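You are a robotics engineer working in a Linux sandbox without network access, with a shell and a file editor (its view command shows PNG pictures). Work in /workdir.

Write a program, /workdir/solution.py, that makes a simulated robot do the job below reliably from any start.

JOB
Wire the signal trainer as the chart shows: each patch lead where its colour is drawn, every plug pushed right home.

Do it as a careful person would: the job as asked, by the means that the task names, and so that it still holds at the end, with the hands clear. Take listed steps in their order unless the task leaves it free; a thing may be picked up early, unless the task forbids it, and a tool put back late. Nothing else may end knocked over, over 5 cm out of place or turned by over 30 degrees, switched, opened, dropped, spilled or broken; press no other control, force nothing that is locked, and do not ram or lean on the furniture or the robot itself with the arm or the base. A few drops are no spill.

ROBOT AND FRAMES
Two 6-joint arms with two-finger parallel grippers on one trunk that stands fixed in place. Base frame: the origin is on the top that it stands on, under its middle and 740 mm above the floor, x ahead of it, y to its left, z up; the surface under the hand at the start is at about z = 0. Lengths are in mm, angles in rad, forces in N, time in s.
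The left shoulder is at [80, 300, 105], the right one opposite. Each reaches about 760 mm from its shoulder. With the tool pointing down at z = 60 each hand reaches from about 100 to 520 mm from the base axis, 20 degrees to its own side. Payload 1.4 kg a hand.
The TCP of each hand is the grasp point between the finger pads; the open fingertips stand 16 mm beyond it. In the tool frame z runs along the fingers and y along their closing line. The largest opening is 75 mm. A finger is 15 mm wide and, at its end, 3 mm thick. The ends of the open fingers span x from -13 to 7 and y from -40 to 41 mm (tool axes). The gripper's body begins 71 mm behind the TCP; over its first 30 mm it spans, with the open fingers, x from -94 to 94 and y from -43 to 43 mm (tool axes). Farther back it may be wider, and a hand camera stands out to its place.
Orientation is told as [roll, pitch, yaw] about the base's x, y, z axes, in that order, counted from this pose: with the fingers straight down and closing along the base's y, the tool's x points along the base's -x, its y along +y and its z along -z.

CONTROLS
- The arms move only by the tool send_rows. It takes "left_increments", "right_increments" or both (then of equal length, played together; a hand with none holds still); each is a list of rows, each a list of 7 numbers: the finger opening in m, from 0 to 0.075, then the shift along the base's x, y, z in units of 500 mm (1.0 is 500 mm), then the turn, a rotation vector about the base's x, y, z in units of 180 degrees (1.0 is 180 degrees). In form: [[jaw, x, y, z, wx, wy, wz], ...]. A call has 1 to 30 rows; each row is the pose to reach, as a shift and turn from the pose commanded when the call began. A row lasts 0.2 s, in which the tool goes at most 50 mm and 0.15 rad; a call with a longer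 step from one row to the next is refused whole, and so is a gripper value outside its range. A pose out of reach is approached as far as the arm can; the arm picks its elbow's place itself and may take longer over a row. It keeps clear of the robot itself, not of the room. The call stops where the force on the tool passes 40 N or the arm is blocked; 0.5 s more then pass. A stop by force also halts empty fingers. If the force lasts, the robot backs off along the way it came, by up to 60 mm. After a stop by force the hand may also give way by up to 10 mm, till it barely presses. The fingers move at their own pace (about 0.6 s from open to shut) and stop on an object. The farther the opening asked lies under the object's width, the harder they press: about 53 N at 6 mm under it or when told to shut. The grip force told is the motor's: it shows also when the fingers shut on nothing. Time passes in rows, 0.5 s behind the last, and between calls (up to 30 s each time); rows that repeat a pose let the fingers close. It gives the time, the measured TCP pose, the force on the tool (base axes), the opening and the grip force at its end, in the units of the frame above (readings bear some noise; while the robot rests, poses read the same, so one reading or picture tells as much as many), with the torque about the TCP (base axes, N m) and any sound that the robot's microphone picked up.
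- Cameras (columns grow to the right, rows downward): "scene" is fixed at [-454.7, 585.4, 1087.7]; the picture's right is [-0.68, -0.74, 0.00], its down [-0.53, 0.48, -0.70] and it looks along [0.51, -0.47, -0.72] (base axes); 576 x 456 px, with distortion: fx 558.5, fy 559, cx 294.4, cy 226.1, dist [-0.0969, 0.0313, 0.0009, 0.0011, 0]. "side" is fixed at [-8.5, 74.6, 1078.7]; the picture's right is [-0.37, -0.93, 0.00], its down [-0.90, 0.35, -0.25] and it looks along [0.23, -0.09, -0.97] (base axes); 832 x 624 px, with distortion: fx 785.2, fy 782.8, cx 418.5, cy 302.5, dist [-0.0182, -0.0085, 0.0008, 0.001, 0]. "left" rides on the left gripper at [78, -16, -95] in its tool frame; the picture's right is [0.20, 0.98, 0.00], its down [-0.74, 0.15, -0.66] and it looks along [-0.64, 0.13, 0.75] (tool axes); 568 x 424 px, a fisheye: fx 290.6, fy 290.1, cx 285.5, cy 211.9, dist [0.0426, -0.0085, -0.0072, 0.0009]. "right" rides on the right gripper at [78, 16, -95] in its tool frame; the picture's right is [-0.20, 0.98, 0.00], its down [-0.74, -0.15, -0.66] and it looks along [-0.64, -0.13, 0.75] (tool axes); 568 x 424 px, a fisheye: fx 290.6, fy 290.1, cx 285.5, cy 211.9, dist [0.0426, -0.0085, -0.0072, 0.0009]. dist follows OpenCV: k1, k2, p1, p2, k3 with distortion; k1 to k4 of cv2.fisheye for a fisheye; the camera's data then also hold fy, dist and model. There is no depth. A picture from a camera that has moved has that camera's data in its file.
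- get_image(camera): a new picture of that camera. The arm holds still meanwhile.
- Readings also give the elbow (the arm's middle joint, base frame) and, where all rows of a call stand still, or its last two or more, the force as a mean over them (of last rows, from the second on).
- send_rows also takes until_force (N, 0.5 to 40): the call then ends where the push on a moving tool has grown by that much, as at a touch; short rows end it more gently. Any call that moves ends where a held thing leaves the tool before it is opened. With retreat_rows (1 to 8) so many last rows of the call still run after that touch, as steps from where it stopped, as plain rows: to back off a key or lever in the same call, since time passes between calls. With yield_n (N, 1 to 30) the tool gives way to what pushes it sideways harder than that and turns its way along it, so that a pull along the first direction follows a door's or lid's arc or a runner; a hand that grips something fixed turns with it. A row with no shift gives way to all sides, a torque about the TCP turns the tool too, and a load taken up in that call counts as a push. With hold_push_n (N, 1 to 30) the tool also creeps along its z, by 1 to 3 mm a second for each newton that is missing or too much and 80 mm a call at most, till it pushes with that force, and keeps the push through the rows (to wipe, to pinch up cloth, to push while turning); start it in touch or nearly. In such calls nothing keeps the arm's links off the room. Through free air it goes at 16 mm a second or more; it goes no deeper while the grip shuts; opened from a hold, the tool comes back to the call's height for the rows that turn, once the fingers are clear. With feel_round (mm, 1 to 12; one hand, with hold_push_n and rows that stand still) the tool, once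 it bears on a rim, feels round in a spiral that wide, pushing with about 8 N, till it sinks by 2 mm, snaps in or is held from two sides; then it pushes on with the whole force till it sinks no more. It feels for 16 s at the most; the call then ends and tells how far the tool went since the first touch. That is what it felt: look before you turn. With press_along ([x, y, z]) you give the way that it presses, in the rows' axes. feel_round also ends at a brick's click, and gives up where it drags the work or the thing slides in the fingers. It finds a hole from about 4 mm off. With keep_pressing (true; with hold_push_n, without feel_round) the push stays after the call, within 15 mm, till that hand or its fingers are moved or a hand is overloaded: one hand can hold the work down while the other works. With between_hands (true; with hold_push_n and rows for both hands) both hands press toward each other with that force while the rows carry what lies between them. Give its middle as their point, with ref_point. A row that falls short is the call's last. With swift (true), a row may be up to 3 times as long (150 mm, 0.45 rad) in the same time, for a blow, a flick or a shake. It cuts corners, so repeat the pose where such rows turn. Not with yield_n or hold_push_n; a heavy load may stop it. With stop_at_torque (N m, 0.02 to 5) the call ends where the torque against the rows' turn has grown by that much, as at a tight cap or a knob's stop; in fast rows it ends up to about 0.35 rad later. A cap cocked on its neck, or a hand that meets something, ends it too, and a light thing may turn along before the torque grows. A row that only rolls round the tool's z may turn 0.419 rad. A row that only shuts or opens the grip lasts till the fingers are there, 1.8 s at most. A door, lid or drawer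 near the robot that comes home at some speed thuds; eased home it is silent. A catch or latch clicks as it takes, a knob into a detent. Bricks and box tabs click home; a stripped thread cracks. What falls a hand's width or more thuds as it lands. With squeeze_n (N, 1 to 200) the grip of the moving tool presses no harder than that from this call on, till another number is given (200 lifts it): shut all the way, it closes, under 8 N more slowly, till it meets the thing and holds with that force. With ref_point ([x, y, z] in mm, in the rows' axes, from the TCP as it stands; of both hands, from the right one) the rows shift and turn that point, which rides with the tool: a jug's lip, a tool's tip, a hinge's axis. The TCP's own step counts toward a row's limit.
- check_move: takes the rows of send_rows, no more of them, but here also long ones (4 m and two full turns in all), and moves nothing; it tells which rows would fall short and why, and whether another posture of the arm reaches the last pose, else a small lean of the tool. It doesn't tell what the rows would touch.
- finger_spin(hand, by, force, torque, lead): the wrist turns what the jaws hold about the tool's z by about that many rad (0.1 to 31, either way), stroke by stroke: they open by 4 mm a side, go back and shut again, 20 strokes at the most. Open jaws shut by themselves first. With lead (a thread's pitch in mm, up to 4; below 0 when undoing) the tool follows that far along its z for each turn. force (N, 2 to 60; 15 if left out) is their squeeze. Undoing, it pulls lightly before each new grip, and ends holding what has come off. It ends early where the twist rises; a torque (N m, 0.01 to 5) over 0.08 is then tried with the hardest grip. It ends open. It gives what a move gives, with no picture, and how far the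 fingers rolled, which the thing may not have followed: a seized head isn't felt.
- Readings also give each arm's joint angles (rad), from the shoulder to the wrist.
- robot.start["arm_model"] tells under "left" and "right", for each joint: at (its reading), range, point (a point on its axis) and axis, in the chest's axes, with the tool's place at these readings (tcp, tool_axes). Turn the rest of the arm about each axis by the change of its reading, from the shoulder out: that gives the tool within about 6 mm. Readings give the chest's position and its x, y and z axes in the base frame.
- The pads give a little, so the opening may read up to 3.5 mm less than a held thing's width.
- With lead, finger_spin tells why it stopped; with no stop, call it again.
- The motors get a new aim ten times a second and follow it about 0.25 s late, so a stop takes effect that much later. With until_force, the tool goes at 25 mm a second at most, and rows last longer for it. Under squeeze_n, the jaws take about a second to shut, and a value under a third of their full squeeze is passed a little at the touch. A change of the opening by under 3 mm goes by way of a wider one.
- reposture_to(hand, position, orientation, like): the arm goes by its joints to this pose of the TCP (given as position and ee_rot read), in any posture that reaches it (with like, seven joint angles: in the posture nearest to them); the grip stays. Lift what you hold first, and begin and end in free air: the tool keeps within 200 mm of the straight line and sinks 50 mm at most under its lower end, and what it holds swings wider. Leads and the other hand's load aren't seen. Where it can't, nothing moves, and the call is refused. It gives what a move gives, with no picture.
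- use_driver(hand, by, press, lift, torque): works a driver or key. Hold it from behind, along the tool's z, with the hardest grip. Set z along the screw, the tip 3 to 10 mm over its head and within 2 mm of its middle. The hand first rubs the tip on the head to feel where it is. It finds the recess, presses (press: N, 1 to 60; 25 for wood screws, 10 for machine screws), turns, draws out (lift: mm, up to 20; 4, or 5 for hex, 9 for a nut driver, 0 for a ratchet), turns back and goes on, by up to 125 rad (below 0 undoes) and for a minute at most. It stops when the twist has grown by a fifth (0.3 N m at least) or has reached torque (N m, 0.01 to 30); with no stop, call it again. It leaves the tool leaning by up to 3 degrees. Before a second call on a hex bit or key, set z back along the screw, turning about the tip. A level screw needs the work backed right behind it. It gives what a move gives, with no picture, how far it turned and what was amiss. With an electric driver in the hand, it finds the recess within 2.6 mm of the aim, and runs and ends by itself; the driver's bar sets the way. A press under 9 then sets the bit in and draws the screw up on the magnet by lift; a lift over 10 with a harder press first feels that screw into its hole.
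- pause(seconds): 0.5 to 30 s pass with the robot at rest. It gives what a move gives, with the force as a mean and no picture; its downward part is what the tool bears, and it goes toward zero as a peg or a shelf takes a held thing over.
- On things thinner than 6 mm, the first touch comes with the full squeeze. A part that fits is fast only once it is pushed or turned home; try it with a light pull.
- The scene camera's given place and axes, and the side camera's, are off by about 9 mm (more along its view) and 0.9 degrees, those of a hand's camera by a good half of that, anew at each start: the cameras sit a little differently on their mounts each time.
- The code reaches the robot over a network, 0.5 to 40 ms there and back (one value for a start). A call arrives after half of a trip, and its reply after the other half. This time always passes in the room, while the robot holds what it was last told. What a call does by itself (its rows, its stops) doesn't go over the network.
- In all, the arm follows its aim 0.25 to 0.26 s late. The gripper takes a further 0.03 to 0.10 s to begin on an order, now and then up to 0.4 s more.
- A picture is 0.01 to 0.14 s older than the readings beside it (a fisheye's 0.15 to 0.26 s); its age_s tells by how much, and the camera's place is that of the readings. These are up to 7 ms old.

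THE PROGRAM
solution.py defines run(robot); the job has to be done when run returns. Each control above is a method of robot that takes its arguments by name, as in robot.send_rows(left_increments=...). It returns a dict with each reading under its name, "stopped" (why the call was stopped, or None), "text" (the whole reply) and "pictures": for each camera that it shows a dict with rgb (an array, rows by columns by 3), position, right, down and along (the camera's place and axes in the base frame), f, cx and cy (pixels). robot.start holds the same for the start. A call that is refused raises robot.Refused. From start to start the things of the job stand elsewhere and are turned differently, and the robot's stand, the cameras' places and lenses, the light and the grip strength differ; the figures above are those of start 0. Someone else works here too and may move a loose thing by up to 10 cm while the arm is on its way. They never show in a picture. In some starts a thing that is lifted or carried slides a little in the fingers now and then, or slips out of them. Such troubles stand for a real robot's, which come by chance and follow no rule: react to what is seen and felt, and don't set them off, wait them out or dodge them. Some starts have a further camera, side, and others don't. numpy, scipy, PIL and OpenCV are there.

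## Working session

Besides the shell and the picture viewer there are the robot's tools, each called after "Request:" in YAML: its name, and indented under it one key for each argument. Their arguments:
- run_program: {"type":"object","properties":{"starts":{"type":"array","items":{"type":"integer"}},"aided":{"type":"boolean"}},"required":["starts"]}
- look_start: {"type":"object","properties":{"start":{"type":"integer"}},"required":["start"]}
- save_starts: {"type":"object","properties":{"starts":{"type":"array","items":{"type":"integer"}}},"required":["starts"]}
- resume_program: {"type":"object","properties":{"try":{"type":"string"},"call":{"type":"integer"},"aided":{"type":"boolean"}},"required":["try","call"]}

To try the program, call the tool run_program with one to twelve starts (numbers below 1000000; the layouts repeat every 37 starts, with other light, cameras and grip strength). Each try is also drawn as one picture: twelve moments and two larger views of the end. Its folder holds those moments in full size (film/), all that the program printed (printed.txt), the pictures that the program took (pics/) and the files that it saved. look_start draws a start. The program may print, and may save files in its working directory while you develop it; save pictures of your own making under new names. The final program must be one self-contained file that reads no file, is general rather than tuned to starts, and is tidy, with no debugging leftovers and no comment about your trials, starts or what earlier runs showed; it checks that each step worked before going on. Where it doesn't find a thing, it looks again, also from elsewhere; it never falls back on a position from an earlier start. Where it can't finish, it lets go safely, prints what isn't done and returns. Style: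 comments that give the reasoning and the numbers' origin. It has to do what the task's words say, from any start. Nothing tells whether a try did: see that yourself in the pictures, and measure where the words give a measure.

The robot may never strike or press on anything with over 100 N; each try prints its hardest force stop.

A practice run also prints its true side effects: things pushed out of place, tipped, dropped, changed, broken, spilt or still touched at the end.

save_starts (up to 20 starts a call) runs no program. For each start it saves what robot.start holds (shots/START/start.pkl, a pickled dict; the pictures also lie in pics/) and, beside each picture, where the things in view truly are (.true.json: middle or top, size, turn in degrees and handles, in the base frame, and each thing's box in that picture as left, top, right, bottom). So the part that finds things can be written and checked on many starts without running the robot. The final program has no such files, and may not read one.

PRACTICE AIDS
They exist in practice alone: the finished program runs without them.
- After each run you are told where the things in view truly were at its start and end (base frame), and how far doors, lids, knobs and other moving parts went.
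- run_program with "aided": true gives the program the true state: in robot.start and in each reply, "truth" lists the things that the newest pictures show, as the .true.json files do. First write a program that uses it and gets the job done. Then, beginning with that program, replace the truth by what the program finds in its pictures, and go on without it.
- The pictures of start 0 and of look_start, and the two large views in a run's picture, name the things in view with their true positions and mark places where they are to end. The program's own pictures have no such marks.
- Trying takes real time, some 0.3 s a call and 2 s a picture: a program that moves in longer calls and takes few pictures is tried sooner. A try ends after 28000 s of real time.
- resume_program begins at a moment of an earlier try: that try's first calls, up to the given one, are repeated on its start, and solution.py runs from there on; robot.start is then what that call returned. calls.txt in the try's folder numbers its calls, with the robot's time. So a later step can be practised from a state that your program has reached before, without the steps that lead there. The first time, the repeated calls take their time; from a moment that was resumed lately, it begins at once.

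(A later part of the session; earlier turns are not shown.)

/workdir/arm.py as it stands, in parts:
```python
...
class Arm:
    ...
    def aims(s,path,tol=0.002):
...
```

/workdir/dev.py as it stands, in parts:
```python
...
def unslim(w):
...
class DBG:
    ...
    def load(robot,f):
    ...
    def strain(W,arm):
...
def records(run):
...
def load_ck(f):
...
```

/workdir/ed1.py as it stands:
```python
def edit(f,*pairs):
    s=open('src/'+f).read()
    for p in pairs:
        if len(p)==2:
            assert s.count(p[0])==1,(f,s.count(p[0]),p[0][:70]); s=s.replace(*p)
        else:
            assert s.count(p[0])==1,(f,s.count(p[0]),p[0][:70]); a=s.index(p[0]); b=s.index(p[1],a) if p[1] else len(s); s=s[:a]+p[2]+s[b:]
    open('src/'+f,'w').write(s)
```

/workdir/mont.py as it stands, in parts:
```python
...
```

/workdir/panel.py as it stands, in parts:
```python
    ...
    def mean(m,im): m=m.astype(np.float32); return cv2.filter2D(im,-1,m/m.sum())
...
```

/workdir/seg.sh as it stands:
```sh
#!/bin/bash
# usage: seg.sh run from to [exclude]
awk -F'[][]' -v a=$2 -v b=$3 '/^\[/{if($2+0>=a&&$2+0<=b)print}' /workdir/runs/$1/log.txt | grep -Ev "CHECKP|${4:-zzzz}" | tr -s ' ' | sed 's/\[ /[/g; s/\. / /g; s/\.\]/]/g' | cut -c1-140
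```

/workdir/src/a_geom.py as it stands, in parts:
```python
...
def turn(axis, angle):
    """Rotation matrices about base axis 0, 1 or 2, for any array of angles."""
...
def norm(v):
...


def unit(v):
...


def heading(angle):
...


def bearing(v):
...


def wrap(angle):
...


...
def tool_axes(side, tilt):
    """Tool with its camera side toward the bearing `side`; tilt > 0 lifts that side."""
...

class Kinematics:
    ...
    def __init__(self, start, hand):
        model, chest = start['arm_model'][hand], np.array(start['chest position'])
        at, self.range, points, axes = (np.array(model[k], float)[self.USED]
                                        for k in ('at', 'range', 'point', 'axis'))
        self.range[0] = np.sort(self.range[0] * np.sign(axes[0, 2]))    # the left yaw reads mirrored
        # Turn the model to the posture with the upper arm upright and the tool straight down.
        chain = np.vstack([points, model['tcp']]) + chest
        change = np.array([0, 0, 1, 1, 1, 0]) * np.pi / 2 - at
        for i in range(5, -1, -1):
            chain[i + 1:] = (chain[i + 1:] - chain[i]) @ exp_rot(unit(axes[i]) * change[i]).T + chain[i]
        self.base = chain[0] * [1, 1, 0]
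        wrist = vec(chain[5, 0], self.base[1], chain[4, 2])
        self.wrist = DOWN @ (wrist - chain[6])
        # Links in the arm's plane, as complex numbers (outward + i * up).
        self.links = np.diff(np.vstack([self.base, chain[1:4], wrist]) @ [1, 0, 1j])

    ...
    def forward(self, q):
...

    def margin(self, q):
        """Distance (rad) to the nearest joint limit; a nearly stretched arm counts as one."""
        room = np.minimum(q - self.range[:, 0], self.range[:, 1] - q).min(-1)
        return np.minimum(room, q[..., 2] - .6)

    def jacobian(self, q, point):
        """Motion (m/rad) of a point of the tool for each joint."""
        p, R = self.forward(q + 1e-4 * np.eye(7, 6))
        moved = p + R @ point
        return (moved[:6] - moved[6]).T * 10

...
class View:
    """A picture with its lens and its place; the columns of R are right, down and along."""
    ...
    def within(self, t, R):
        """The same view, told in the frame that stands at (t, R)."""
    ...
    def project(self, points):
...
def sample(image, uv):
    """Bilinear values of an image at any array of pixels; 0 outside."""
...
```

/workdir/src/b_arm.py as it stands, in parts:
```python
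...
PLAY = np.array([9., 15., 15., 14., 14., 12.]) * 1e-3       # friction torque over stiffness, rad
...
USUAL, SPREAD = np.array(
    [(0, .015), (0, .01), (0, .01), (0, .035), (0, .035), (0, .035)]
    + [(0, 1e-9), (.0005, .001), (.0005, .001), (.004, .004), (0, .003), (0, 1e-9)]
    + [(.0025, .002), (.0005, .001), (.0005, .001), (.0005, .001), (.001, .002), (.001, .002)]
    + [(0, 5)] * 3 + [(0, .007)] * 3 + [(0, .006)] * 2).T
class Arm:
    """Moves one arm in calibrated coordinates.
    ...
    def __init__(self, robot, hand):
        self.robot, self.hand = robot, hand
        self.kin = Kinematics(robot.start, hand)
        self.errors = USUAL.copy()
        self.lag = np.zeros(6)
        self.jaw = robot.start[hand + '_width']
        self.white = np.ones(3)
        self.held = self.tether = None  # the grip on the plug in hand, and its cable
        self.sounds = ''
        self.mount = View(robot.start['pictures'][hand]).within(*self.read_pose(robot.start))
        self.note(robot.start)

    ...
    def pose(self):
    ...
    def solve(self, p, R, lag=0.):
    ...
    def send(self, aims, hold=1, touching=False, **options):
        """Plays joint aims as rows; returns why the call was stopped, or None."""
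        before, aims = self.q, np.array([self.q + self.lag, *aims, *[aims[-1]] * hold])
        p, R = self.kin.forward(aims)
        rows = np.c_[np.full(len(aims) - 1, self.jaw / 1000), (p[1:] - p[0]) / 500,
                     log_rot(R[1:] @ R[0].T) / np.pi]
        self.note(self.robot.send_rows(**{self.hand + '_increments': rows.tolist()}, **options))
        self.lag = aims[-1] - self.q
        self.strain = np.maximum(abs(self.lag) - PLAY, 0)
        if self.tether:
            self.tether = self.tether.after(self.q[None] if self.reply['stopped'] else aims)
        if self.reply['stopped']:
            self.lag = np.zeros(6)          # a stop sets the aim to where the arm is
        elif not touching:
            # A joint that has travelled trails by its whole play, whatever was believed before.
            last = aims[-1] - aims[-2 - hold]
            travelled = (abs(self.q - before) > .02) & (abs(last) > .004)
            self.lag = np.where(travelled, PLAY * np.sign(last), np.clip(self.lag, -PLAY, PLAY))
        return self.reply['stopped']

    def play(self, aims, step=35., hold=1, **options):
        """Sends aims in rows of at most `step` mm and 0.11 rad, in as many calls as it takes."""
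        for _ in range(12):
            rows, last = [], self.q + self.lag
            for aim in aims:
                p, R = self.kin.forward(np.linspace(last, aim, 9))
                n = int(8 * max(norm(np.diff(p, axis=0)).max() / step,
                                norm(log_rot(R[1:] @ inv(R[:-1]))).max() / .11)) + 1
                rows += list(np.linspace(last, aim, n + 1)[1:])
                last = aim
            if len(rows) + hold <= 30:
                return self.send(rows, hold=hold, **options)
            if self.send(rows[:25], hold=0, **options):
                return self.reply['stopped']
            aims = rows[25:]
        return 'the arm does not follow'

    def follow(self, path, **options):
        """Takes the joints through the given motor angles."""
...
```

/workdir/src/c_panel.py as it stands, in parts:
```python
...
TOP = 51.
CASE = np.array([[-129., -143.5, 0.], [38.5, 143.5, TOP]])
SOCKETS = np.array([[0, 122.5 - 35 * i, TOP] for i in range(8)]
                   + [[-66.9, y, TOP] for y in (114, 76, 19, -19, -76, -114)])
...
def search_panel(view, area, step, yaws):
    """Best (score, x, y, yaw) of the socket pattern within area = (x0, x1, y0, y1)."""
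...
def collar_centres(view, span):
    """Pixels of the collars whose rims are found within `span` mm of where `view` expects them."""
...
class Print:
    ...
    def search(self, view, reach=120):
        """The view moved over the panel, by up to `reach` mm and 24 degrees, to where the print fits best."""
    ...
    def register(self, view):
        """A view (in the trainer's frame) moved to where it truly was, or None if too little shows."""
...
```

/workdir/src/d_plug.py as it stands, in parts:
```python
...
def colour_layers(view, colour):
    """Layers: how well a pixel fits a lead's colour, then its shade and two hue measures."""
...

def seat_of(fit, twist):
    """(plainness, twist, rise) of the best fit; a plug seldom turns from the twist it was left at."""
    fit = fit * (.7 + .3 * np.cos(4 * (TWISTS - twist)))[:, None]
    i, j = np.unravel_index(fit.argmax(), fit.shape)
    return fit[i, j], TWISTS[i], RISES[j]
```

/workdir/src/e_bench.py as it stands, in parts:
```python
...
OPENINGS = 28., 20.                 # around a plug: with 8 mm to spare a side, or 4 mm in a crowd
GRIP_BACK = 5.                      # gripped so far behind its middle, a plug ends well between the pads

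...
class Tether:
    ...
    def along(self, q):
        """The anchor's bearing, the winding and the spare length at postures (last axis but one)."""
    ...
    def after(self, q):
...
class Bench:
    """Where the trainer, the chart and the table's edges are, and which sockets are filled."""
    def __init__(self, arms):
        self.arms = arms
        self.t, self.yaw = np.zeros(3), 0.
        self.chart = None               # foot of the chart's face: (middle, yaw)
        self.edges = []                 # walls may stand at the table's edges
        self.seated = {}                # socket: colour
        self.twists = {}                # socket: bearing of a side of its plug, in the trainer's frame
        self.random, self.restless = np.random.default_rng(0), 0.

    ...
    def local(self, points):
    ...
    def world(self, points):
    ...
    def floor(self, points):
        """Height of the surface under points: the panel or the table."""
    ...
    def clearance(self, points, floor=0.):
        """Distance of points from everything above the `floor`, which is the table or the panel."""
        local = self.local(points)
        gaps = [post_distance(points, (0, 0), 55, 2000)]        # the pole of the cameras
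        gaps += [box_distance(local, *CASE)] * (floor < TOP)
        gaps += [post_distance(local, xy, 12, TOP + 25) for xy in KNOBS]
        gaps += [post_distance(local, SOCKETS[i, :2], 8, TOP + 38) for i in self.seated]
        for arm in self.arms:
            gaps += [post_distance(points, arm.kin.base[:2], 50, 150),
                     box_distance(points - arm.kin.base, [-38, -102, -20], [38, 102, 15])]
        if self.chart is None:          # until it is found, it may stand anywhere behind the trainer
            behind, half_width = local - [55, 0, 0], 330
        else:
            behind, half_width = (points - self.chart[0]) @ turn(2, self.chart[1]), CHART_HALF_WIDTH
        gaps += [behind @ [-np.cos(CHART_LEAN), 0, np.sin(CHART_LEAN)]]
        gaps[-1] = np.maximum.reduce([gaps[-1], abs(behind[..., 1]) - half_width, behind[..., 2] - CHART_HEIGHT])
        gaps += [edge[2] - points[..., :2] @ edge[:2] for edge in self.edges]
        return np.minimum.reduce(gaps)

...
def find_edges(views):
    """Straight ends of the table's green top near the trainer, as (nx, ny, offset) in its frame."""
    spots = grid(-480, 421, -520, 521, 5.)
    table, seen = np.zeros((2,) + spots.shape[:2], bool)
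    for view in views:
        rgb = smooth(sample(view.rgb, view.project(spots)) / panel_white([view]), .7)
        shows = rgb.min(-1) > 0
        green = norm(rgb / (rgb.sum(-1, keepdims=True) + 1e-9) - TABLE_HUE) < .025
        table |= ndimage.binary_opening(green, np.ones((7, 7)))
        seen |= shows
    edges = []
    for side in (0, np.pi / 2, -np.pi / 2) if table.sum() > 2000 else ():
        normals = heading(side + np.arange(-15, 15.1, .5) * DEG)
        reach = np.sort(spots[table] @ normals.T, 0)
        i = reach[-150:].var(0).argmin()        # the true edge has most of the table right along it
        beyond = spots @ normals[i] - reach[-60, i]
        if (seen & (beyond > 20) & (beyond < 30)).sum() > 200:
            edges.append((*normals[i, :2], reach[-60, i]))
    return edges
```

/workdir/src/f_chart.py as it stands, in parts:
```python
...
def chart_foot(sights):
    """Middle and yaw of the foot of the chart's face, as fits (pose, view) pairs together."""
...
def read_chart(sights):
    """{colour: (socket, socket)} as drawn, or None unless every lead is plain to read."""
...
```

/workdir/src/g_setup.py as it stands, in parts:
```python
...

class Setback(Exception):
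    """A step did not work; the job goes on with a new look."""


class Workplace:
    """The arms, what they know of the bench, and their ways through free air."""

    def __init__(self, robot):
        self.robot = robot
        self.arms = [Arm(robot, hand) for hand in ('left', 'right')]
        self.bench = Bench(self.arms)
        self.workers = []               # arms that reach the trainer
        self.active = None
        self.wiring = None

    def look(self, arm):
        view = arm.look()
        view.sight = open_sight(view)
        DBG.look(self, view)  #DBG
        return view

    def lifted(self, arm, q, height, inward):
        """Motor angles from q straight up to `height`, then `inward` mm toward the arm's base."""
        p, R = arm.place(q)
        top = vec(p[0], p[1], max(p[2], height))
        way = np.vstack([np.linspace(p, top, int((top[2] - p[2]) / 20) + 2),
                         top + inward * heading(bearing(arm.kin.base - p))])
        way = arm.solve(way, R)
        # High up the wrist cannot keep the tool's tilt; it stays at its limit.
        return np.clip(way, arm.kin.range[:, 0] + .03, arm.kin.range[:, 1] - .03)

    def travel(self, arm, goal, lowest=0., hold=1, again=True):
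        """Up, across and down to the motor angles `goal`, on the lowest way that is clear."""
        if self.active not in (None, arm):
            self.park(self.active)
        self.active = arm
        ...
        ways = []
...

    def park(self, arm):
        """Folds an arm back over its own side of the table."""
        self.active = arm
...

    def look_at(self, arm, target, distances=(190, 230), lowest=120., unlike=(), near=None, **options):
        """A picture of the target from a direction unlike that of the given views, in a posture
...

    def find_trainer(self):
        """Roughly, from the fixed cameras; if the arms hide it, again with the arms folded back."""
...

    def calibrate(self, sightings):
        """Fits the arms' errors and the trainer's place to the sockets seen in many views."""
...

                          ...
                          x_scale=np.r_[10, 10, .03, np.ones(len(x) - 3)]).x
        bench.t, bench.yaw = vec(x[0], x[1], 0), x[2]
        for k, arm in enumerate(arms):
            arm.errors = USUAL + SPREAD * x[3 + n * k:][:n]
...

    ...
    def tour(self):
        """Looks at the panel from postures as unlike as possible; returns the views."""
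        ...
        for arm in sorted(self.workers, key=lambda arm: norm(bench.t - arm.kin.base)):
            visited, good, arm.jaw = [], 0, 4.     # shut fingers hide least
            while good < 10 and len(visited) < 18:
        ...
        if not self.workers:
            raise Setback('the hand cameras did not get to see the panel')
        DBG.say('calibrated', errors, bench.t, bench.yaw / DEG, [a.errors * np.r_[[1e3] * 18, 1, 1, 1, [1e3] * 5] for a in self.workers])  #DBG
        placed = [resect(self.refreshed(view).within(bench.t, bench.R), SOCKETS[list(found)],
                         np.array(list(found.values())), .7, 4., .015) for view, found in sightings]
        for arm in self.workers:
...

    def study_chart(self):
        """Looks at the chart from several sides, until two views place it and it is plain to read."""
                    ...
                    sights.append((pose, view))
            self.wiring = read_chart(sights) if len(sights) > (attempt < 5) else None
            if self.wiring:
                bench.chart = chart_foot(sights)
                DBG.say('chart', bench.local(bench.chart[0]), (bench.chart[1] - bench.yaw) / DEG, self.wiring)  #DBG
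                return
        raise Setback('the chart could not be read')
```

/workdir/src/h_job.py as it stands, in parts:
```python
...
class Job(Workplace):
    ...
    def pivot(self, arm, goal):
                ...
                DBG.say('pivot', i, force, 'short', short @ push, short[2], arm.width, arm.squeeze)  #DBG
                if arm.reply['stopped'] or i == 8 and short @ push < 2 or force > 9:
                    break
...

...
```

```bash
cd /workdir && ls -lt *.py *.pkl | head -12; for f in $(grep -l seat_fit t*.py); do echo "#### $f"; cat $f; done | head -120
```

```text
-rw-r--r-- 1 agent agent       716 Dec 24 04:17 t40.py
-rw-r--r-- 1 agent agent       846 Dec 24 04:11 t43.py
-rw-r--r-- 1 agent agent   6106622 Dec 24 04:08 seatfits.pkl
-rw-r--r-- 1 agent agent      1453 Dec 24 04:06 t41.py
-rw-r--r-- 1 agent agent      1089 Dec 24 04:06 t42.py
-rw-r--r-- 1 agent agent 137065802 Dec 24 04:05 seats.pkl
-rw-r--r-- 1 agent agent       885 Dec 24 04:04 t39.py
-rw-r--r-- 1 agent agent       781 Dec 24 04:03 t38.py
-rw-r--r-- 1 agent agent       929 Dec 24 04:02 t37.py
-rw-r--r-- 1 agent agent      1192 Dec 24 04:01 t36.py
-rw-r--r-- 1 agent agent       926 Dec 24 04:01 po.py
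-rw-r--r-- 1 agent agent      1038 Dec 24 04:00 t35.py
#### t41.py
from dev import *
import sys
if not os.path.exists('seatfits.pkl') or len(sys.argv)>1:
  out=[]
  for h in pickle.load(open('seats.pkl','rb')):
    v=unslim(h['view']).at(h['t'],h['R']); L={c:colour_layers(v,c) for c in HUES}
    for k,(c,z,yaw) in h['plugs'].items():
        if sample(v.sight,v.project(SOCKETS[k][None]))[0]>.5: out.append(dict(start=h['start'],call=h['call'],end=h['end'],k=k,c=c,z=z,yaw=yaw,S=seat_fit(v,L,k,c),d=norm(v.t-SOCKETS[k]),el=np.arcsin(unit(v.t-SOCKETS[k])[2])/DEG))
  pickle.dump(out,open('seatfits.pkl','wb'))
out=pickle.load(open('seatfits.pkl','rb'))
rows=[]
for o in out:
    S=o['S']
    if o['yaw'] is not None: S=S*(.5+.5*np.cos(4*(TWISTS-o['yaw'])))[:,None]
    i,j=np.unravel_index(S.argmax(),S.shape); rows.append((o['k'],o['z'] or (60 if o['c']=='black' else 0),RISES[j],S.max(),o['d'],o['el']))
A=np.array(rows); print(len(A))
for k in sorted(set(A[:,0])):
    a=A[(A[:,0]==k)&(A[:,1]==60)&(A[:,4]<260)]; g=a[a[:,3]>.25]
    if len(g): print(int(k),len(a),len(g),np.percentile(g[:,2],[2,10,25,50,75,90,98]),'sc',np.median(g[:,3]).round(2),'false',(g[:,2]>1.3).sum())
for lo,hi in((20,35),(35,45),(45,55),(55,65),(65,90)):
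    a=A[(A[:,5]>lo)&(A[:,5]<hi)&(A[:,1]==60)&(A[:,4]<260)]; g=a[a[:,3]>.25]; print('el',lo,len(a),len(g),np.percentile(g[:,2],[2,10,25,50,75,90,98]) if len(g) else '')
for z in (61,62,63): print(z,' '.join('%d:%.1f/%d@%d'%(a[0],a[2],a[3]*10,a[5]) for a in A[(A[:,1]==z)&(A[:,4]<260)]))
```

```bash
cd /workdir && cat t42.py t43.py; python3 t41.py; cat > t44.py <<'E'
from dev import *
# bare collars seen where a plug is seated?
n=0;bad=0;bare=0;tot=0
for h in pickle.load(open('seats.pkl','rb'))[::3]:
    v=unslim(h['view']).at(h['t'],h['R']); f=collar_centres(v,2)
    for k in range(14):
        uv=v.project(SOCKETS[k][None])
        if sample(v.sight,uv)[0]<.5 or norm(v.t-SOCKETS[k])>280: continue
        if k in h['plugs']:
            n+=1
            if k in f: bad+=1; print(h['start'],h['call'],k,h['plugs'][k],norm(v.project(SOCKETS[k])-f[k]))
        else: tot+=1; bare+=k in f
print(n,bad,tot,bare)
E
python3 t44.py | tail -20
```

```text
from dev import *
H=pickle.load(open('homes.pkl','rb'))
groups=[(0,),(2,),(3,),(10,),(7,13),(6,9),(8,11),(5,12)]
im=np.full((560,1400,3),255,np.uint8)
for gi,g in enumerate(groups):
  ox,oy=gi%4*350,gi//4*280
  for z in range(-4,9): cv2.line(im,(ox+int((z+4)*28),oy),(ox+int((z+4)*28),oy+270),(150,150,150) if z==0 else (225,225,225))
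  cv2.putText(im,str(g),(ox+250,oy+20),0,.5,(0,0,0))
  for h in H:
    if h['socket'] not in g: continue
    v=unslim(h['view']).at(h['t'],h['R']); S=SOCKETS[h['socket']]; y=unit(h['tool'][1][:,1]*[1,1,0]); x=np.cross(y,UP); x*=np.sign(x@(v.t-S))
    ray=unit(S-v.t); b=unit(np.cross(y,ray)); b*=np.sign(b@(x-UP)); z=np.arange(-4,8,.1)
    P=S+4.5*x+1.5*b+np.linspace(-3,3,9)[:,None]*y+(2.8+z)[:,None,None]*UP
    f=sample(np.log(v.rgb.astype(np.float32).mean(-1)+3),v.project(P)).mean(1); f-=f[(z>5)].mean()
    col=(0,0,255) if h['z'] and h['z']>60 else tuple(int(c) for c in np.random.randint(0,170,3)*[1,1,0])
    cv2.polylines(im,[np.c_[ox+(z+4)*28,oy+120-np.clip(f,-1.2,.9)*120].astype(np.int32)],False,col,1,cv2.LINE_AA)
cv2.imwrite('v/a.png',im)
from dev import *
# slants available for each arm and socket
for s in (0,1,5,10,16,21,3,7,9,13,19,24):
    W=load_ck(sorted(glob.glob(f'runs/036_start{s}/ck_*.pkl'))[0]); b=W.bench; b.edges=[]; b.seated={}; b.restless=0
    print(s,' | '.join(a.hand[0]+' '+' '.join('--' if (x:=b.slant_for(a,k)) is None else '%d'%round(x/DEG) for k in range(14)) for a in W.workers))
# a moved trainer is found again
W=load_ck('runs/036_start5/ck_282.pkl'); b=W.bench
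for r in [r for r in records('runs/036_start5') if r[1]=='view' and r[0] in(99,288,291,545,575,585,660)]:
    v=unslim(r[2]); t0=time.time(); p=W.print.register(W.print.search(v.within(b.t,b.R)))
    if p is None: print(r[0],None); continue
    R=v.R@p.R.T; print(r[0],v.t+R@(CASE.mean(0)*[1,1,2]-p.t)-b.world(CASE.mean(0)*[1,1,2]),round((bearing(R[:,0])-b.yaw)/DEG,1),round(time.time()-t0,1))
1249
0 41 19 [-0.4 -0.   0.2  0.5  0.8  1.   1.2] sc 0.48 false 0
2 120 86 [-0.5 -0.2  0.   0.   0.7  1.2  2.6] sc 0.55 false 8
3 64 37 [-0.1  0.   0.   0.2  0.8  0.9  3. ] sc 0.42 false 2
5 7 6 [0.8 0.8 0.8 0.9 1.2 2.4 3.3] sc 0.51 false 1
6 56 52 [-0.5 -0.2  0.   0.2  1.   1.7  2.5] sc 0.81 false 10
7 53 47 [-1.  -0.1  0.4  0.5  1.1  1.8  3.1] sc 0.62 false 10
8 113 111 [-0.5 -0.2  0.   0.   0.5  1.   3. ] sc 0.83 false 10
9 37 29 [-0.2 -0.2  0.   0.2  1.   2.   4.9] sc 0.71 false 7
10 69 39 [-0.3 -0.2  0.   0.   0.5  0.6  1.6] sc 0.42 false 2
11 184 174 [-0.5 -0.2  0.   0.2  0.5  1.   2.8] sc 0.78 false 11
12 33 25 [-0.2 -0.1  0.8  1.2  2.2  2.7  3.3] sc 0.65 false 11
13 38 36 [-0.5 -0.2  0.   0.5  1.   2.1  4.7] sc 0.64 false 7
el 20 185 130 [-0.2 -0.2  0.   0.2  0.5  1.2  4.5]
el 35 258 216 [-0.5 -0.2  0.   0.2  0.5  0.8  1.2]
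el 45 164 138 [-0.5 -0.2  0.   0.   0.5  1.   1.8]
el 55 117 102 [-0.5 -0.2  0.   0.5  1.   1.8  3.8]
el 65 73 60 [-0.9  0.   0.8  1.8  2.5  3.   5. ]
61 3:0.8/7@35 3:1.0/1@26 3:0.8/5@38 3:7.0/1@34 3:0.8/5@35 3:2.5/3@71 8:5.2/3@81 8:1.5/6@62 8:1.0/9@56 8:2.2/7@63 9:3.5/5@59 8:0.8/3@34 8:1.0/5@35 8:1.0/4@35 8:1.2/5@36 8:1.2/5@35 8:1.2/5@35 8:1.5/5@35
62 5:4.0/4@54 5:4.2/3@48 5:2.0/7@64 3:2.0/5@31 3:2.2/4@33 3:6.5/2@27 3:2.0/5@41 3:0.2/2@73 3:2.2/5@37 3:2.2/5@35 3:2.8/6@47 3:2.5/0@49 3:1.0/3@73 3:2.8/5@44 9:0.0/3@39 9:1.8/6@40 9:1.8/7@41 9:2.0/7@41 9:1.8/5@41 9:1.8/3@40 9:1.2/3@40
63 0:2.8/5@54 0:2.0/3@48 0:3.5/2@67 0:3.0/7@58 3:2.5/4@43 3:3.0/4@43 3:2.8/2@32 3:3.0/2@50 3:2.2/4@49
21 551 11 ('green', 60.0, np.float64(0.020620855384923753)) 0.3093225449733902
21 708 7 ('black', None, None) 2.8713080282555015
24 147 11 ('green', 60.0, np.float64(2.9307116490556093)) 0.35450556729866783
24 188 8 ('yellow', 60.0, np.float64(0.4872506962635483)) 0.08912069800236562
24 258 8 ('yellow', 60.0, np.float64(0.4872506962635483)) 0.2463805787656527
24 364 2 ('green', 60.0, np.float64(0.22545130846439884)) 0.20442621064500632
24 364 8 ('yellow', 60.0, np.float64(0.46979740374360496)) 0.4662054465066193
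24 436 2 ('green', 60.0, np.float64(0.22545130846439884)) 0.1682625575433124
24 436 8 ('yellow', 60.0, np.float64(0.45234411122366164)) 0.20330965533370104
24 436 11 ('green', 60.0, np.float64(2.948164941575553)) 0.23149879173510382
24 538 2 ('green', 60.0, np.float64(0.2429046009843421)) 0.05883175683939589
24 538 8 ('yellow', 60.0, np.float64(0.4348908187037184)) 0.318060266557222
24 538 11 ('green', 60.0, np.float64(2.948164941575553)) 0.16610057492107022
24 644 2 ('green', 60.0, np.float64(0.2429046009843421)) 0.27065617184395674
24 644 3 ('yellow', 60.0, np.float64(0.3999842336638318)) 0.1472072194555907
24 739 2 ('green', 60.0, np.float64(0.2429046009843421)) 0.2612051469952733
24 816 3 ('yellow', 60.0, np.float64(0.38253094114388847)) 0.19124037906198443
24 816 8 ('yellow', 60.0, np.float64(0.41743752618377505)) 0.5499370855310473
24 816 11 ('green', 60.0, np.float64(2.8085386014160063)) 0.1977154537297292
351 183 563 477
```

```bash
cd /workdir && cat > t44.py <<'E'
from dev import *
WIR={0:'red',10:'red',3:'yellow',8:'yellow',6:'blue',9:'blue',2:'green',11:'green',5:'white',12:'white',7:'black',13:'black'}
res=collections.defaultdict(list)
for h in pickle.load(open('seats.pkl','rb')):
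    v=unslim(h['view']).at(h['t'],h['R']); L={}
    for k,c in WIR.items():
        P=SOCKETS[k]+np.array([[0,2,4],[16,20,24]])[...,None,None]*UP+3*heading(np.arange(6)*np.pi/3)
        uv=v.project(P)
        if sample(v.sight,uv).min()<.5 or norm(v.t-SOCKETS[k])>300: continue
        if c not in L: L[c]=colour_layers(v,c)[...,0]
        el=np.arcsin(unit(v.t-SOCKETS[k])[2])/DEG
        if el<28 or el>62: continue
        res[c,k in h['plugs']].append(sample(L[c],uv).mean((1,2)).min())
for k in sorted(res): print(k,len(res[k]),(np.percentile(res[k],[0,5,25,50,75,95,99,100])*100).round())
E
python3 t44.py
```

```text
('black', False) 115 [ 0.  0.  0.  0.  2. 20. 35. 44.]
('black', True) 67 [  0.  68.  99. 100. 100. 100. 100. 100.]
('blue', False) 177 [ 0.  0.  0.  0.  0.  0.  1. 46.]
('blue', True) 91 [  0.  12.  75.  99. 100. 100. 100. 100.]
('green', False) 25 [ 0.  0.  0.  0.  9. 43. 45. 45.]
('green', True) 269 [  1.  17.  91.  99. 100. 100. 100. 100.]
('red', False) 193 [ 0.  0.  0.  0.  0.  5. 25. 49.]
('red', True) 111 [  0.  20.  68.  94.  98. 100. 100. 100.]
('white', False) 223 [ 0.  0.  0.  1.  6. 13. 18. 30.]
('white', True) 30 [  2.   3.  34.  70.  86.  98. 100. 100.]
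('yellow', False) 77 [ 0.  0.  0.  0.  2. 26. 51. 64.]
('yellow', True) 173 [ 20.  45.  99. 100. 100. 100. 100. 100.]
```

```bash
cd /workdir && cat > e50.py <<'EOF'
from ed1 import edit
edit('d_plug.py',
("def seat_of(fit, twist):", '''def standing(view, layers, socket):
    """How plainly a plug stands in a socket: over 0.7 in a free view, under 0.5 if the socket is bare."""
    points = SOCKETS[socket] + np.array([[0, 2, 4], [16, 20, 24]])[..., None, None] * UP + 3 * heading(np.arange(6) * np.pi / 3)
    return sample(layers, view.project(points))[..., 0].mean((1, 2)).min()


def seat_of(fit, twist):'''))
edit('e_bench.py',
("gaps += [edge[2] - points[..., :2] @ edge[:2] for edge in self.edges]","gaps += [offset - points @ normal for normal, offset in self.edges]"),
("self.edges = []                 # walls may stand at the table's edges","self.edges = []                 # (outward normal, offset): walls may stand at the table's edges"),
("as (nx, ny, offset) in its frame","as (normal, offset) in its frame"),
("edges.append((*normals[i, :2], reach[-60, i]))","edges.append((normals[i], reach[-60, i]))"))
edit('c_panel.py',
("SOCKETS = np.array([[0, 122.5","MIDDLE = np.r_[CASE.mean(0)[:2], TOP]\nSOCKETS = np.array([[0, 122.5"))
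edit('g_setup.py',
("class Workplace:", "    def look(self, arm):", '''class Workplace:
    """The arms, what they know of the bench, and their ways through free air."""
    LEG = 80.                           # mm between checks for a cable that has caught the hand

    def __init__(self, robot):
        self.robot = robot
        self.arms = [Arm(robot, hand) for hand in ('left', 'right')]
        self.bench = Bench(self.arms)
        self.workers = []               # arms that reach the trainer
        self.active = None
        self.wiring = {}
        self.recent = collections.deque(maxlen=10)      # the latest views
        self.shaken = False             # whether the trainer may have been moved

'''),
("        DBG.look(self, view)  #DBG\n","        self.recent.append(view)\n        DBG.look(self, view)  #DBG\n"),
("    def travel(self, arm, goal", "    def park(self, arm):", '''    def way(self, arm, goal, lowest):
        """Motor angles up, across and down to `goal`, on the lowest way that is clear."""
        heights, ways = (0, 110, 140, 170, 210), []
        line = np.linspace(arm.pose[0], arm.place(goal)[0], 12)
        if norm(line[-1] - line[0]) > 50 and self.bench.floor(line).any():
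            # The empty hand goes over the cables' arches; a held lead would drag its other end along.
            heights = (165, 135, 210) if self.bench.seated and arm.jaw else (135, 170, 210)
        for inward in (0, 70, 140):
            for height in heights:
                up, down = (self.lifted(arm, q, max(height, lowest), inward) for q in (arm.q, goal))
                path = np.vstack([up, np.linspace(up[-1], down[-1], 24), down[::-1], goal])
                room = self.bench.room(arm, path, max(arm.jaw, 12), 0., arm.held)
                spare = (room - np.minimum(12, np.linspace(room[0], room[-1], len(room)) - 3)).min()
                if arm.tether:
                    spare = min(spare, arm.tether.along(path)[2].min() / 3 - 3)
                ways.append((spare, np.vstack([up[1:], down[::-1], goal])))
                if spare >= 0:
                    DBG.say('travel', arm.hand, 'way', len(ways), 'to', self.bench.local(arm.place(goal)[0]))  #DBG
                    return ways[-1][1]
        spare, path = max(ways, key=lambda way: way[0])
        DBG.say('travel', arm.hand, 'spare', round(spare), 'to', self.bench.local(arm.place(goal)[0]))  #DBG
        if spare < -10:
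            raise Setback('no clear way for the %s arm' % arm.hand)
        return path

    def advance(self, arm, path, hold=1):
        """Follows a path leg by leg; returns the number of legs left undone.

        A cable that catches the hand bends the soft wrist long before the force stops the arm,
        and before the trainer slides. The hand then goes back along that leg.
        """
        path = np.vstack([arm.q, path])
        steps = norm(np.diff(arm.kin.forward(path)[0], axis=0)) + 40 * norm(np.diff(path[:, 3:], axis=0))
        length = np.r_[0, np.cumsum(steps + 1e-6)]
        legs = int(length[-1] / self.LEG) + 1 if self.bench.seated or not arm.jaw else 1
        for left in range(legs, 0, -1):
            begin, end = length[-1] * (1 - np.array([left, left - 1]) / legs)
            marks = np.r_[begin, length[(length > begin + 3) & (length < end - 3)], end]
            leg = np.array([np.interp(marks, length, q) for q in path.T]).T
            stopped = arm.follow(leg[1:], hold=hold * (left == 1), touching=left > 1)
            if stopped and 'held thing' in stopped and arm.width > 9.5:     # the plug only settled in the grip
                stopped = arm.follow(leg[-1:], hold=hold)
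            if stopped or arm.held_back(.06 if left > 1 else .12):
                DBG.snag(self, arm, left, legs)  #DBG
                arm.follow(leg[max(norm(leg - arm.q).argmin() - 1, 0)::-1])
                self.shaken = True
                return left
        return 0

    def unhook(self, arm, attempt):
        """Tries to shed a cable that has caught the empty hand.

        Nearer to the panel the cable is slack. There the hand rises upright, or dips its camera
        and backs away, or spins one way or the other.
        """
        p, R = arm.pose
        spot, side, arm.jaw = (p + self.bench.world(MIDDLE)) * [.5, .5, 0], bearing(R[:, 0]), 40.
        back, height, tilt = np.array([[(0, 150, 0), (0, 260, 0)], [(0, 170, -55), (90, 170, -55)],
                                       [(0, 190, 0)] * 2, [(0, 190, 0)] * 2][attempt]).T
        path = arm.solve(spot - back[:, None] * heading(side) + height[:, None] * UP, tool_axes(side, tilt * DEG))
        path[:, 5] = arm.q[5] + wrap(path[:, 5] - arm.q[5]) + np.array([0, (0, 0, 2.6, -2.6)[attempt]])
        path = np.clip(path, arm.kin.range[:, 0] + .05, arm.kin.range[:, 1] - .05)
        DBG.say('== UNHOOK', attempt)  #DBG
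        with contextlib.suppress(Setback):
            if not self.advance(arm, self.way(arm, path[0], 0)) and self.bench.room(arm, np.linspace(*path, 9), 40).min() > 0:
                self.advance(arm, path[1:])

    def travel(self, arm, goal, lowest=0., hold=1):
        """Takes an arm to the motor angles `goal`, with the other one out of its way."""
        if self.active not in (None, arm):
            self.park(self.active)
        self.active, jaw = arm, arm.jaw
        for attempt in range(5):
            left = self.advance(arm, self.way(arm, goal, lowest), hold)
            if not left:
                return
            if left == 1 or not jaw or attempt == 4:    # something is in the way, or a held lead is caught
                raise Setback('the %s arm was held up on its way' % arm.hand)
            self.unhook(arm, attempt)
            arm.jaw = jaw

'''),
("    def find_trainer(self):","    def calibrate(self",'''    def place_trainer(self, x, y, yaw):
        """The table's edges were seen from the trainer, so they get better with its place."""
        bench = self.bench
        bench.t, bench.yaw = vec(x, y, 0), yaw
        bench.edges = [(bench.R @ normal, offset + bench.t @ bench.R @ normal) for normal, offset in self.edges]

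    def find_trainer(self, pictures):
        """Roughly, from the pictures of the fixed cameras."""
        views = [View(picture) for picture in pictures]
        fits = [search_panel(view, (120, 640, -760, 560), 2., np.arange(-40, 41, 1.5) * DEG) for view in views]
        if max(fits)[0] < 4.5:          # of 14 sockets; clutter reaches about 3
            raise Setback('the trainer was not found')
        self.edges = find_edges([view.within(vec(x, y, 0), turn(2, yaw))
                                 for view, (score, x, y, yaw) in zip(views, fits) if score > 4.5])
        self.place_trainer(*max(fits)[1:])

    def locate_trainer(self):
        """Looks whether the trainer still stands where it did; two views must agree that it does not."""
        bench, views = self.bench, []
        arm = self.active if self.active in self.workers else self.workers[-1]
        places, arm.jaw = [np.r_[bench.world(MIDDLE)[:2], bench.yaw]], SHUT
        for _ in range(4):
            view = self.look_at(arm, bench.world(MIDDLE), (230, 270), 165, unlike=views)
            views += [view] if view else []
            placed = view and self.print.register(self.print.search(view.within(bench.t, bench.R)))
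            if placed:
                R = view.R @ placed.R.T
                place = np.r_[(view.t + R @ (MIDDLE - placed.t))[:2], bearing(R[:, 0])]
                # The calibration is good to about 2 mm and 0.5 degrees.
                agree = [i for i, other in enumerate(places) if norm((place - other) / [4, 4, 1.3 * DEG]) < 1]
                DBG.say('trainer', (place - places[0]) / [1, 1, DEG], agree)  #DBG
                if agree and agree[0]:
                    x, y, bench.yaw = (place + places[agree[0]]) / 2
                    bench.t = (vec(x, y, 0) - bench.R @ MIDDLE) * [1, 1, 0]
                if agree:
                    break
                places.append(place)
        self.shaken = False

'''),
("        bench.t, bench.yaw = vec(x[0], x[1], 0), x[2]\n","        self.place_trainer(*x[:3])\n"),
("visited, good, arm.jaw = [], 0, 4.     # shut fingers hide least","visited, good, arm.jaw = [], 0, SHUT"),
("""            raise Setback('the hand cameras did not get to see the panel')
""","""            raise Setback('the hand cameras did not get to see the panel')
        if np.median(errors) > 2 or errors.max() > 6:   # px; a sound fit leaves under 1
            raise Setback('the trainer did not stay in its place')
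"""),
("""            self.wiring = read_chart(sights) if len(sights) > (attempt < 5) else None
            if self.wiring:
                bench.chart = chart_foot(sights)
""","""            wiring = read_chart(sights) if len(sights) > (attempt < 5) else None
            if wiring:
                self.wiring, bench.chart = wiring, chart_foot(sights)
"""),
("        raise Setback('the chart could not be read')\n","""        raise Setback('the chart could not be read')

    def prepare(self):
        \"\"\"Finds the trainer, calibrates the arms on it and reads the chart; returns the views of the panel.

        If that fails, the arms are folded back, as they may hide the trainer, and all is done anew.
        \"\"\"
        pictures = {k: v for k, v in self.robot.start['pictures'].items() if k in ('scene', 'side')}
        self.bench.t = vec(900, 0, 0)   # out of the way until it is found
        for attempt in range(3):
            try:
                self.find_trainer(pictures.values())
                views = self.tour()
                self.study_chart()
                return views
            except Setback as setback:
                DBG.say('SETBACK', setback)  #DBG
                if attempt == 2:
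                    raise
            for arm in self.arms:
                arm.errors = USUAL.copy()
                self.park(arm)
            pictures = {k: self.robot.get_image(camera=k)['pictures'][k] for k in pictures}
"""),
("""class Setback(Exception):
    \"\"\"A step did not work; the job goes on with a new look.\"\"\"
""","""class Setback(Exception):
    \"\"\"A step did not work; the job goes on with a new look.\"\"\"


class Lost(Setback):
    \"\"\"A loose plug cannot be seen, or not be reached.\"\"\"
"""),
("        self.wiring = {}\n","        self.wiring = {}                # colour: its two sockets\n        self.edges = []                 # the table's, in the trainer's frame\n"),
)
edit('e_bench.py',("GRIP_BACK = 5. ","SHUT = 6.                           # fingers hide least when nearly shut; a cable still slips through\nGRIP_BACK = 5. "))
edit('b_arm.py',("    def play(self, aims",'''    def held_back(self, bend):
        """Whether something bends the wrist by that many rad or pulls the hand aside, once it has settled."""
        def strained():
            return self.strain[3:].max() > bend or self.strain[:3].max() > .12 or norm(self.force[:2]) > 17
        if strained():
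            self.send([self.q + self.lag], touching=True)
        return strained()

    def play(self, aims'''))
EOF
python3 e50.py && grep -n "strain" src/b_arm.py
```

```text
92:        self.strain = np.maximum(abs(self.lag) - PLAY, 0)
106:        def strained():
107:            return self.strain[3:].max() > bend or self.strain[:3].max() > .12 or norm(self.force[:2]) > 17
108:        if strained():
110:        return strained()
```

```bash
cd /workdir && ./seg.sh 036_start1 424 432; ./seg.sh 036_start1 509 516; python3 - <<'E'
from dev import *
for r in records('runs/036_start1'):
    if r[1]=='strain' and r[0] in(426,511): print(r[0],r[2].keys(),r[2]['stopped'],'\n',r[2]['text'][:700])
E
grep -h "STOP" runs/036_start*/log.txt | sed 's/^\[[0-9]*\]//' | cut -c1-60 | sort | uniq -c
```

```text
[424] travel left way 4 spare 0 to [411.4 -22.9 117.3]
[426] left hand out of reach, approached as far as the arm can row 7 (row 7: the arm can't take that pose from this posture; short by 9.0 mm
[426] strain [21 154 503 227 11 171] q [-67.8 88.5 33.2 149.4 186.1 55.3] F [-3.1 3.5 -0.1]
[428] outside
[428] SETBACK the left arm was held up on its way
[430] outside
[431] travel left way 15 spare -11 to [217.1 139 54.7]
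[510] taken [-2.8 -0 9 ] -50 truth [-1.2 0.7 27.1] -54
[510] travel right way 1 spare 0 to [248.7 13.9 61.3]
[511] STOP stopped in row 5 (right hand): the held thing left the tool; the commanded pose 
[511] strain [273 322 342 77 730 1063] q [113.7 25.8 173.5 118.6 214.8 189.5] F [1.9 2.2 2.2]
[511] SETBACK the right arm was held up on its way
[513] outside
[516] plans left P 0.4/11.0 left M 0.0/9.7
[516] travel right way 1 spare 0 to [287.1 -331.8 218.6]
426 dict_keys(['stopped', 'text', 'time', 'left_position', 'left_ee_rot', 'left_force', 'left_ft_torque', 'left_width', 'left_finger_force', 'left_joint angles', 'left_elbow', 'left hand out of reach, approached as far as the arm can', 'right_position', 'right_ee_rot', 'right_force', 'right_ft_torque', 'right_width', 'right_finger_force', 'right_joint angles', 'right_elbow', "left joints allow a turn about the tool's z of", 'chest position', 'chest axes']) None 
 time: 852.7
left_position: [433.2, -33.3, 180.1]
left_ee_rot: [-0.002, -0.515, -1.295]
left_force: [-3.1, 3.5, -0.1]
left_ft_torque: [0.14, 0.11, 0.13]
left_width: 10.9
left_finger_force: 48.9
left_joint angles: [0.677, 0.895, 0.0, 0.311, 1.506, 1.281, -0.553]
left_elbow: [236.1, 158.0, 269.9]
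left hand out of reach, approached as far as the arm can: row 7 (row 7: the arm can't take that pose from this posture; short by 9.0 mm and 0.105 rad)
right_position: [289.1, -335.5, 230.4]
right_ee_rot: [-0.012, -0.613, -0.157]
right_force: [0.5, 0.9, 0.7]
right_ft_torque: [0.0, -0.06, 0.07]
right_width: 24.4
right_finger_force: 0.0
right_joint angles: [-0.141, -0.459, 0.0, 1.817, 1.171, 1.592, 0.012]
511 dict_keys(['stopped', 'text', 'time', 'left_position', 'left_ee_rot', 'left_force', 'left_ft_torque', 'left_width', 'left_finger_force', 'left_joint angles', 'left_elbow', 'right_position', 'right_ee_rot', 'right_force', 'right_ft_torque', 'right_width', 'right_finger_force', 'right_joint angles', 'right_elbow', "right joints allow a turn about the tool's z of", 'chest position', 'chest axes', 'stopped in row 5 (right hand)']) stopped in row 5 (right hand): the held thing left the tool; the commanded pose is now the measured one 
 time: 1017.7
left_position: [288.7, 339.5, 225.8]
left_ee_rot: [0.004, -0.604, 0.161]
left_force: [0.0, -0.3, 0.2]
left_ft_torque: [-0.01, 0.01, -0.02]
left_width: 3.9
left_finger_force: 0.0
left_joint angles: [-0.171, -0.457, 0.0, 1.833, 1.164, 1.569, -0.009]
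left_elbow: [-35.0, 283.9, 341.7]
right_position: [254.0, -14.4, 78.2]
right_ee_rot: [0.164, -0.557, -0.794]
right_force: [1.9, 2.2, 2.2]
right_ft_torque: [-0.04, 0.13, 0.07]
right_width: 0.0
right_finger_force: 8.0
right_joint angles: [1.136, 0.257, 0.0, 1.735, 1.185, 2.147, 1.894]
right_elbow: [97.0, -221.1, 360.0]
right joints allow a turn about the tool's z of: [0.0, -4.189]
chest position: [0.2, 0.0, 105.0]
chest axes: [[1.0, 0.0,
      2     STOP stopped in row 1 (left hand): the force on the tool
      1     STOP stopped in row 1 (right hand): the force on the too
      1     STOP stopped in row 1 (right hand): the held thing left 
      1     STOP stopped in row 10 (left hand): the arm was blocked;
      1     STOP stopped in row 12 (left hand): the held thing left 
      1     STOP stopped in row 2 (right hand): the held thing left 
      2     STOP stopped in row 4 (right hand): the held thing left 
      1     STOP stopped in row 5 (left hand): the held thing left t
      2     STOP stopped in row 5 (right hand): the held thing left 
      1     STOP stopped in row 6 (left hand): the arm was blocked; 
      1     STOP stopped in row 6 (left hand): the held thing left t
      2     STOP stopped in row 7 (left hand): the held thing left t
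      1     STOP stopped in row 8 (left hand): the force on the tool
      1     STOP stopped in row 9 (right hand): the held thing left 
```

```bash
cd /workdir && grep -h "out of reach" runs/03[46]_start*/log.txt | cut -c1-170 | head; cat > e51.py <<'EOF'
from ed1 import edit
edit('b_arm.py',
("        self.lag = aims[-1] - self.q\n","        elif not touching:",'''        self.aim, self.lag = aims[-1], aims[-1] - self.q
        self.stopped = self.reply['stopped'] or 'out of reach' in self.reply['text'] and abs(self.lag).max() > .1 and 'out of reach'
        if self.tether:
            self.tether = self.tether.after(self.q[None] if self.stopped else aims)
        if self.stopped:
            self.lag = np.zeros(6)          # a stop sets the aim to where the arm is
'''),
("        return self.reply['stopped']\n\n    def held_back","        return self.stopped\n\n    def held_back"),
("        def strained():\n","    def play(self",'''        aim = self.aim
        for attempt in range(2):
            strain = abs(aim - self.q) - PLAY
            if strain[3:].max() < bend and strain[:3].max() < .12 and norm(self.force[:2]) < 17:
                return False
            self.lag = aim - self.q
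            if not attempt:
                self.send([aim], touching=True)
        return True

'''),
("                return self.reply['stopped']\n            aims = rows[25:]","                return self.stopped\n            aims = rows[25:]"),
("Plays joint aims as rows; returns why the call was stopped, or None.","Plays joint aims as rows; returns why the call was stopped, if it was."),
("    def margin(self, q):","    def jacobian",'''    def margin(self, q):
        """Distance (rad) to the nearest joint limit."""
        return np.minimum(q - self.range[:, 0], self.range[:, 1] - q).min(-1)

    def limited(self, q):
        return np.clip(q, self.range[:, 0] + .03, self.range[:, 1] - .03)

''') if 0 else ("        self.lag = np.zeros(6)\n        self.jaw","        self.lag = np.zeros(6)\n        self.jaw"),
)
edit('a_geom.py',
("    def margin(self, q):","    def jacobian",'''    def margin(self, q):
        """Distance (rad) to the nearest joint limit."""
        return np.minimum(q - self.range[:, 0], self.range[:, 1] - q).min(-1)

    def limited(self, q):
        return np.clip(q, self.range[:, 0] + .03, self.range[:, 1] - .03)

'''),
("    # the left yaw reads mirrored\n","    # the left yaw reads mirrored\n        self.range[2, 0] = max(self.range[2, 0], .6)                    # a nearly stretched arm is limp\n"))
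edit('g_setup.py',
("        way = arm.solve(way, R)\n","    def way(","""        # High up the wrist cannot keep the tool's tilt; it stays at its limit.
        return arm.kin.limited(arm.solve(way, R))

"""),
("        path = np.clip(path, arm.kin.range[:, 0] + .05, arm.kin.range[:, 1] - .05)\n","        path = arm.kin.limited(path)\n"))
edit('h_job.py',("if arm.reply['stopped'] or i == 8","if arm.stopped or i == 8"))
EOF
python3 e51.py; python3 - <<'E'
from dev import *
W=load_ck(glob.glob('runs/036_start1/ck_*.pkl')[0]); print(W.arms[0].kin.range*100)
E
```

```text
[521]     right hand out of reach, approached as far as the arm can row 11 (row 11: joint 4 at its end (1 is at the shoulder); short by 2.0 mm and 0.105 rad)
[526]     right hand out of reach, approached as far as the arm can row 4 (row 4: joint 4 at its end (1 is at the shoulder); short by 6.0 mm and 0.017 rad)
[546]     right hand out of reach, approached as far as the arm can row 20 (row 20: joint 4 at its end (1 is at the shoulder); short by 3.0 mm and 0.052 rad)
[622]     right hand out of reach, approached as far as the arm can row 5 (row 5: joint 4 at its end (1 is at the shoulder); short by 7.0 mm and 0.0 rad)
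[353]     right hand out of reach, approached as far as the arm can row 25 (row 25: joint 4 at its end (1 is at the shoulder); short by 2.0 mm and 0.105 rad)
[70]     right hand out of reach, approached as far as the arm can row 5 (row 5: the arm would meet the robot's body; short by 4.0 mm and 0.0 rad)
[71]     right hand out of reach, approached as far as the arm can row 1 (row 1: the arm would meet the robot's body; short by 4.0 mm and 0.0 rad)
[80]     right hand out of reach, approached as far as the arm can row 6 (row 6: the arm would meet the robot's body; short by 3.0 mm and 0.0 rad)
[81]     right hand out of reach, approached as far as the arm can row 1 (row 1: the arm would meet the robot's body; short by 4.0 mm and 0.017 rad)
[91]     right hand out of reach, approached as far as the arm can row 1 (row 1: the arm would meet the robot's body; short by 7.0 mm and 0.0 rad)
[[-301.9  258.3]
 [-153.6  205.9]
 [   3.5  305.4]
 [-153.6  153.6]
 [   3.5  310.7]
 [-205.9  205.9]]
```

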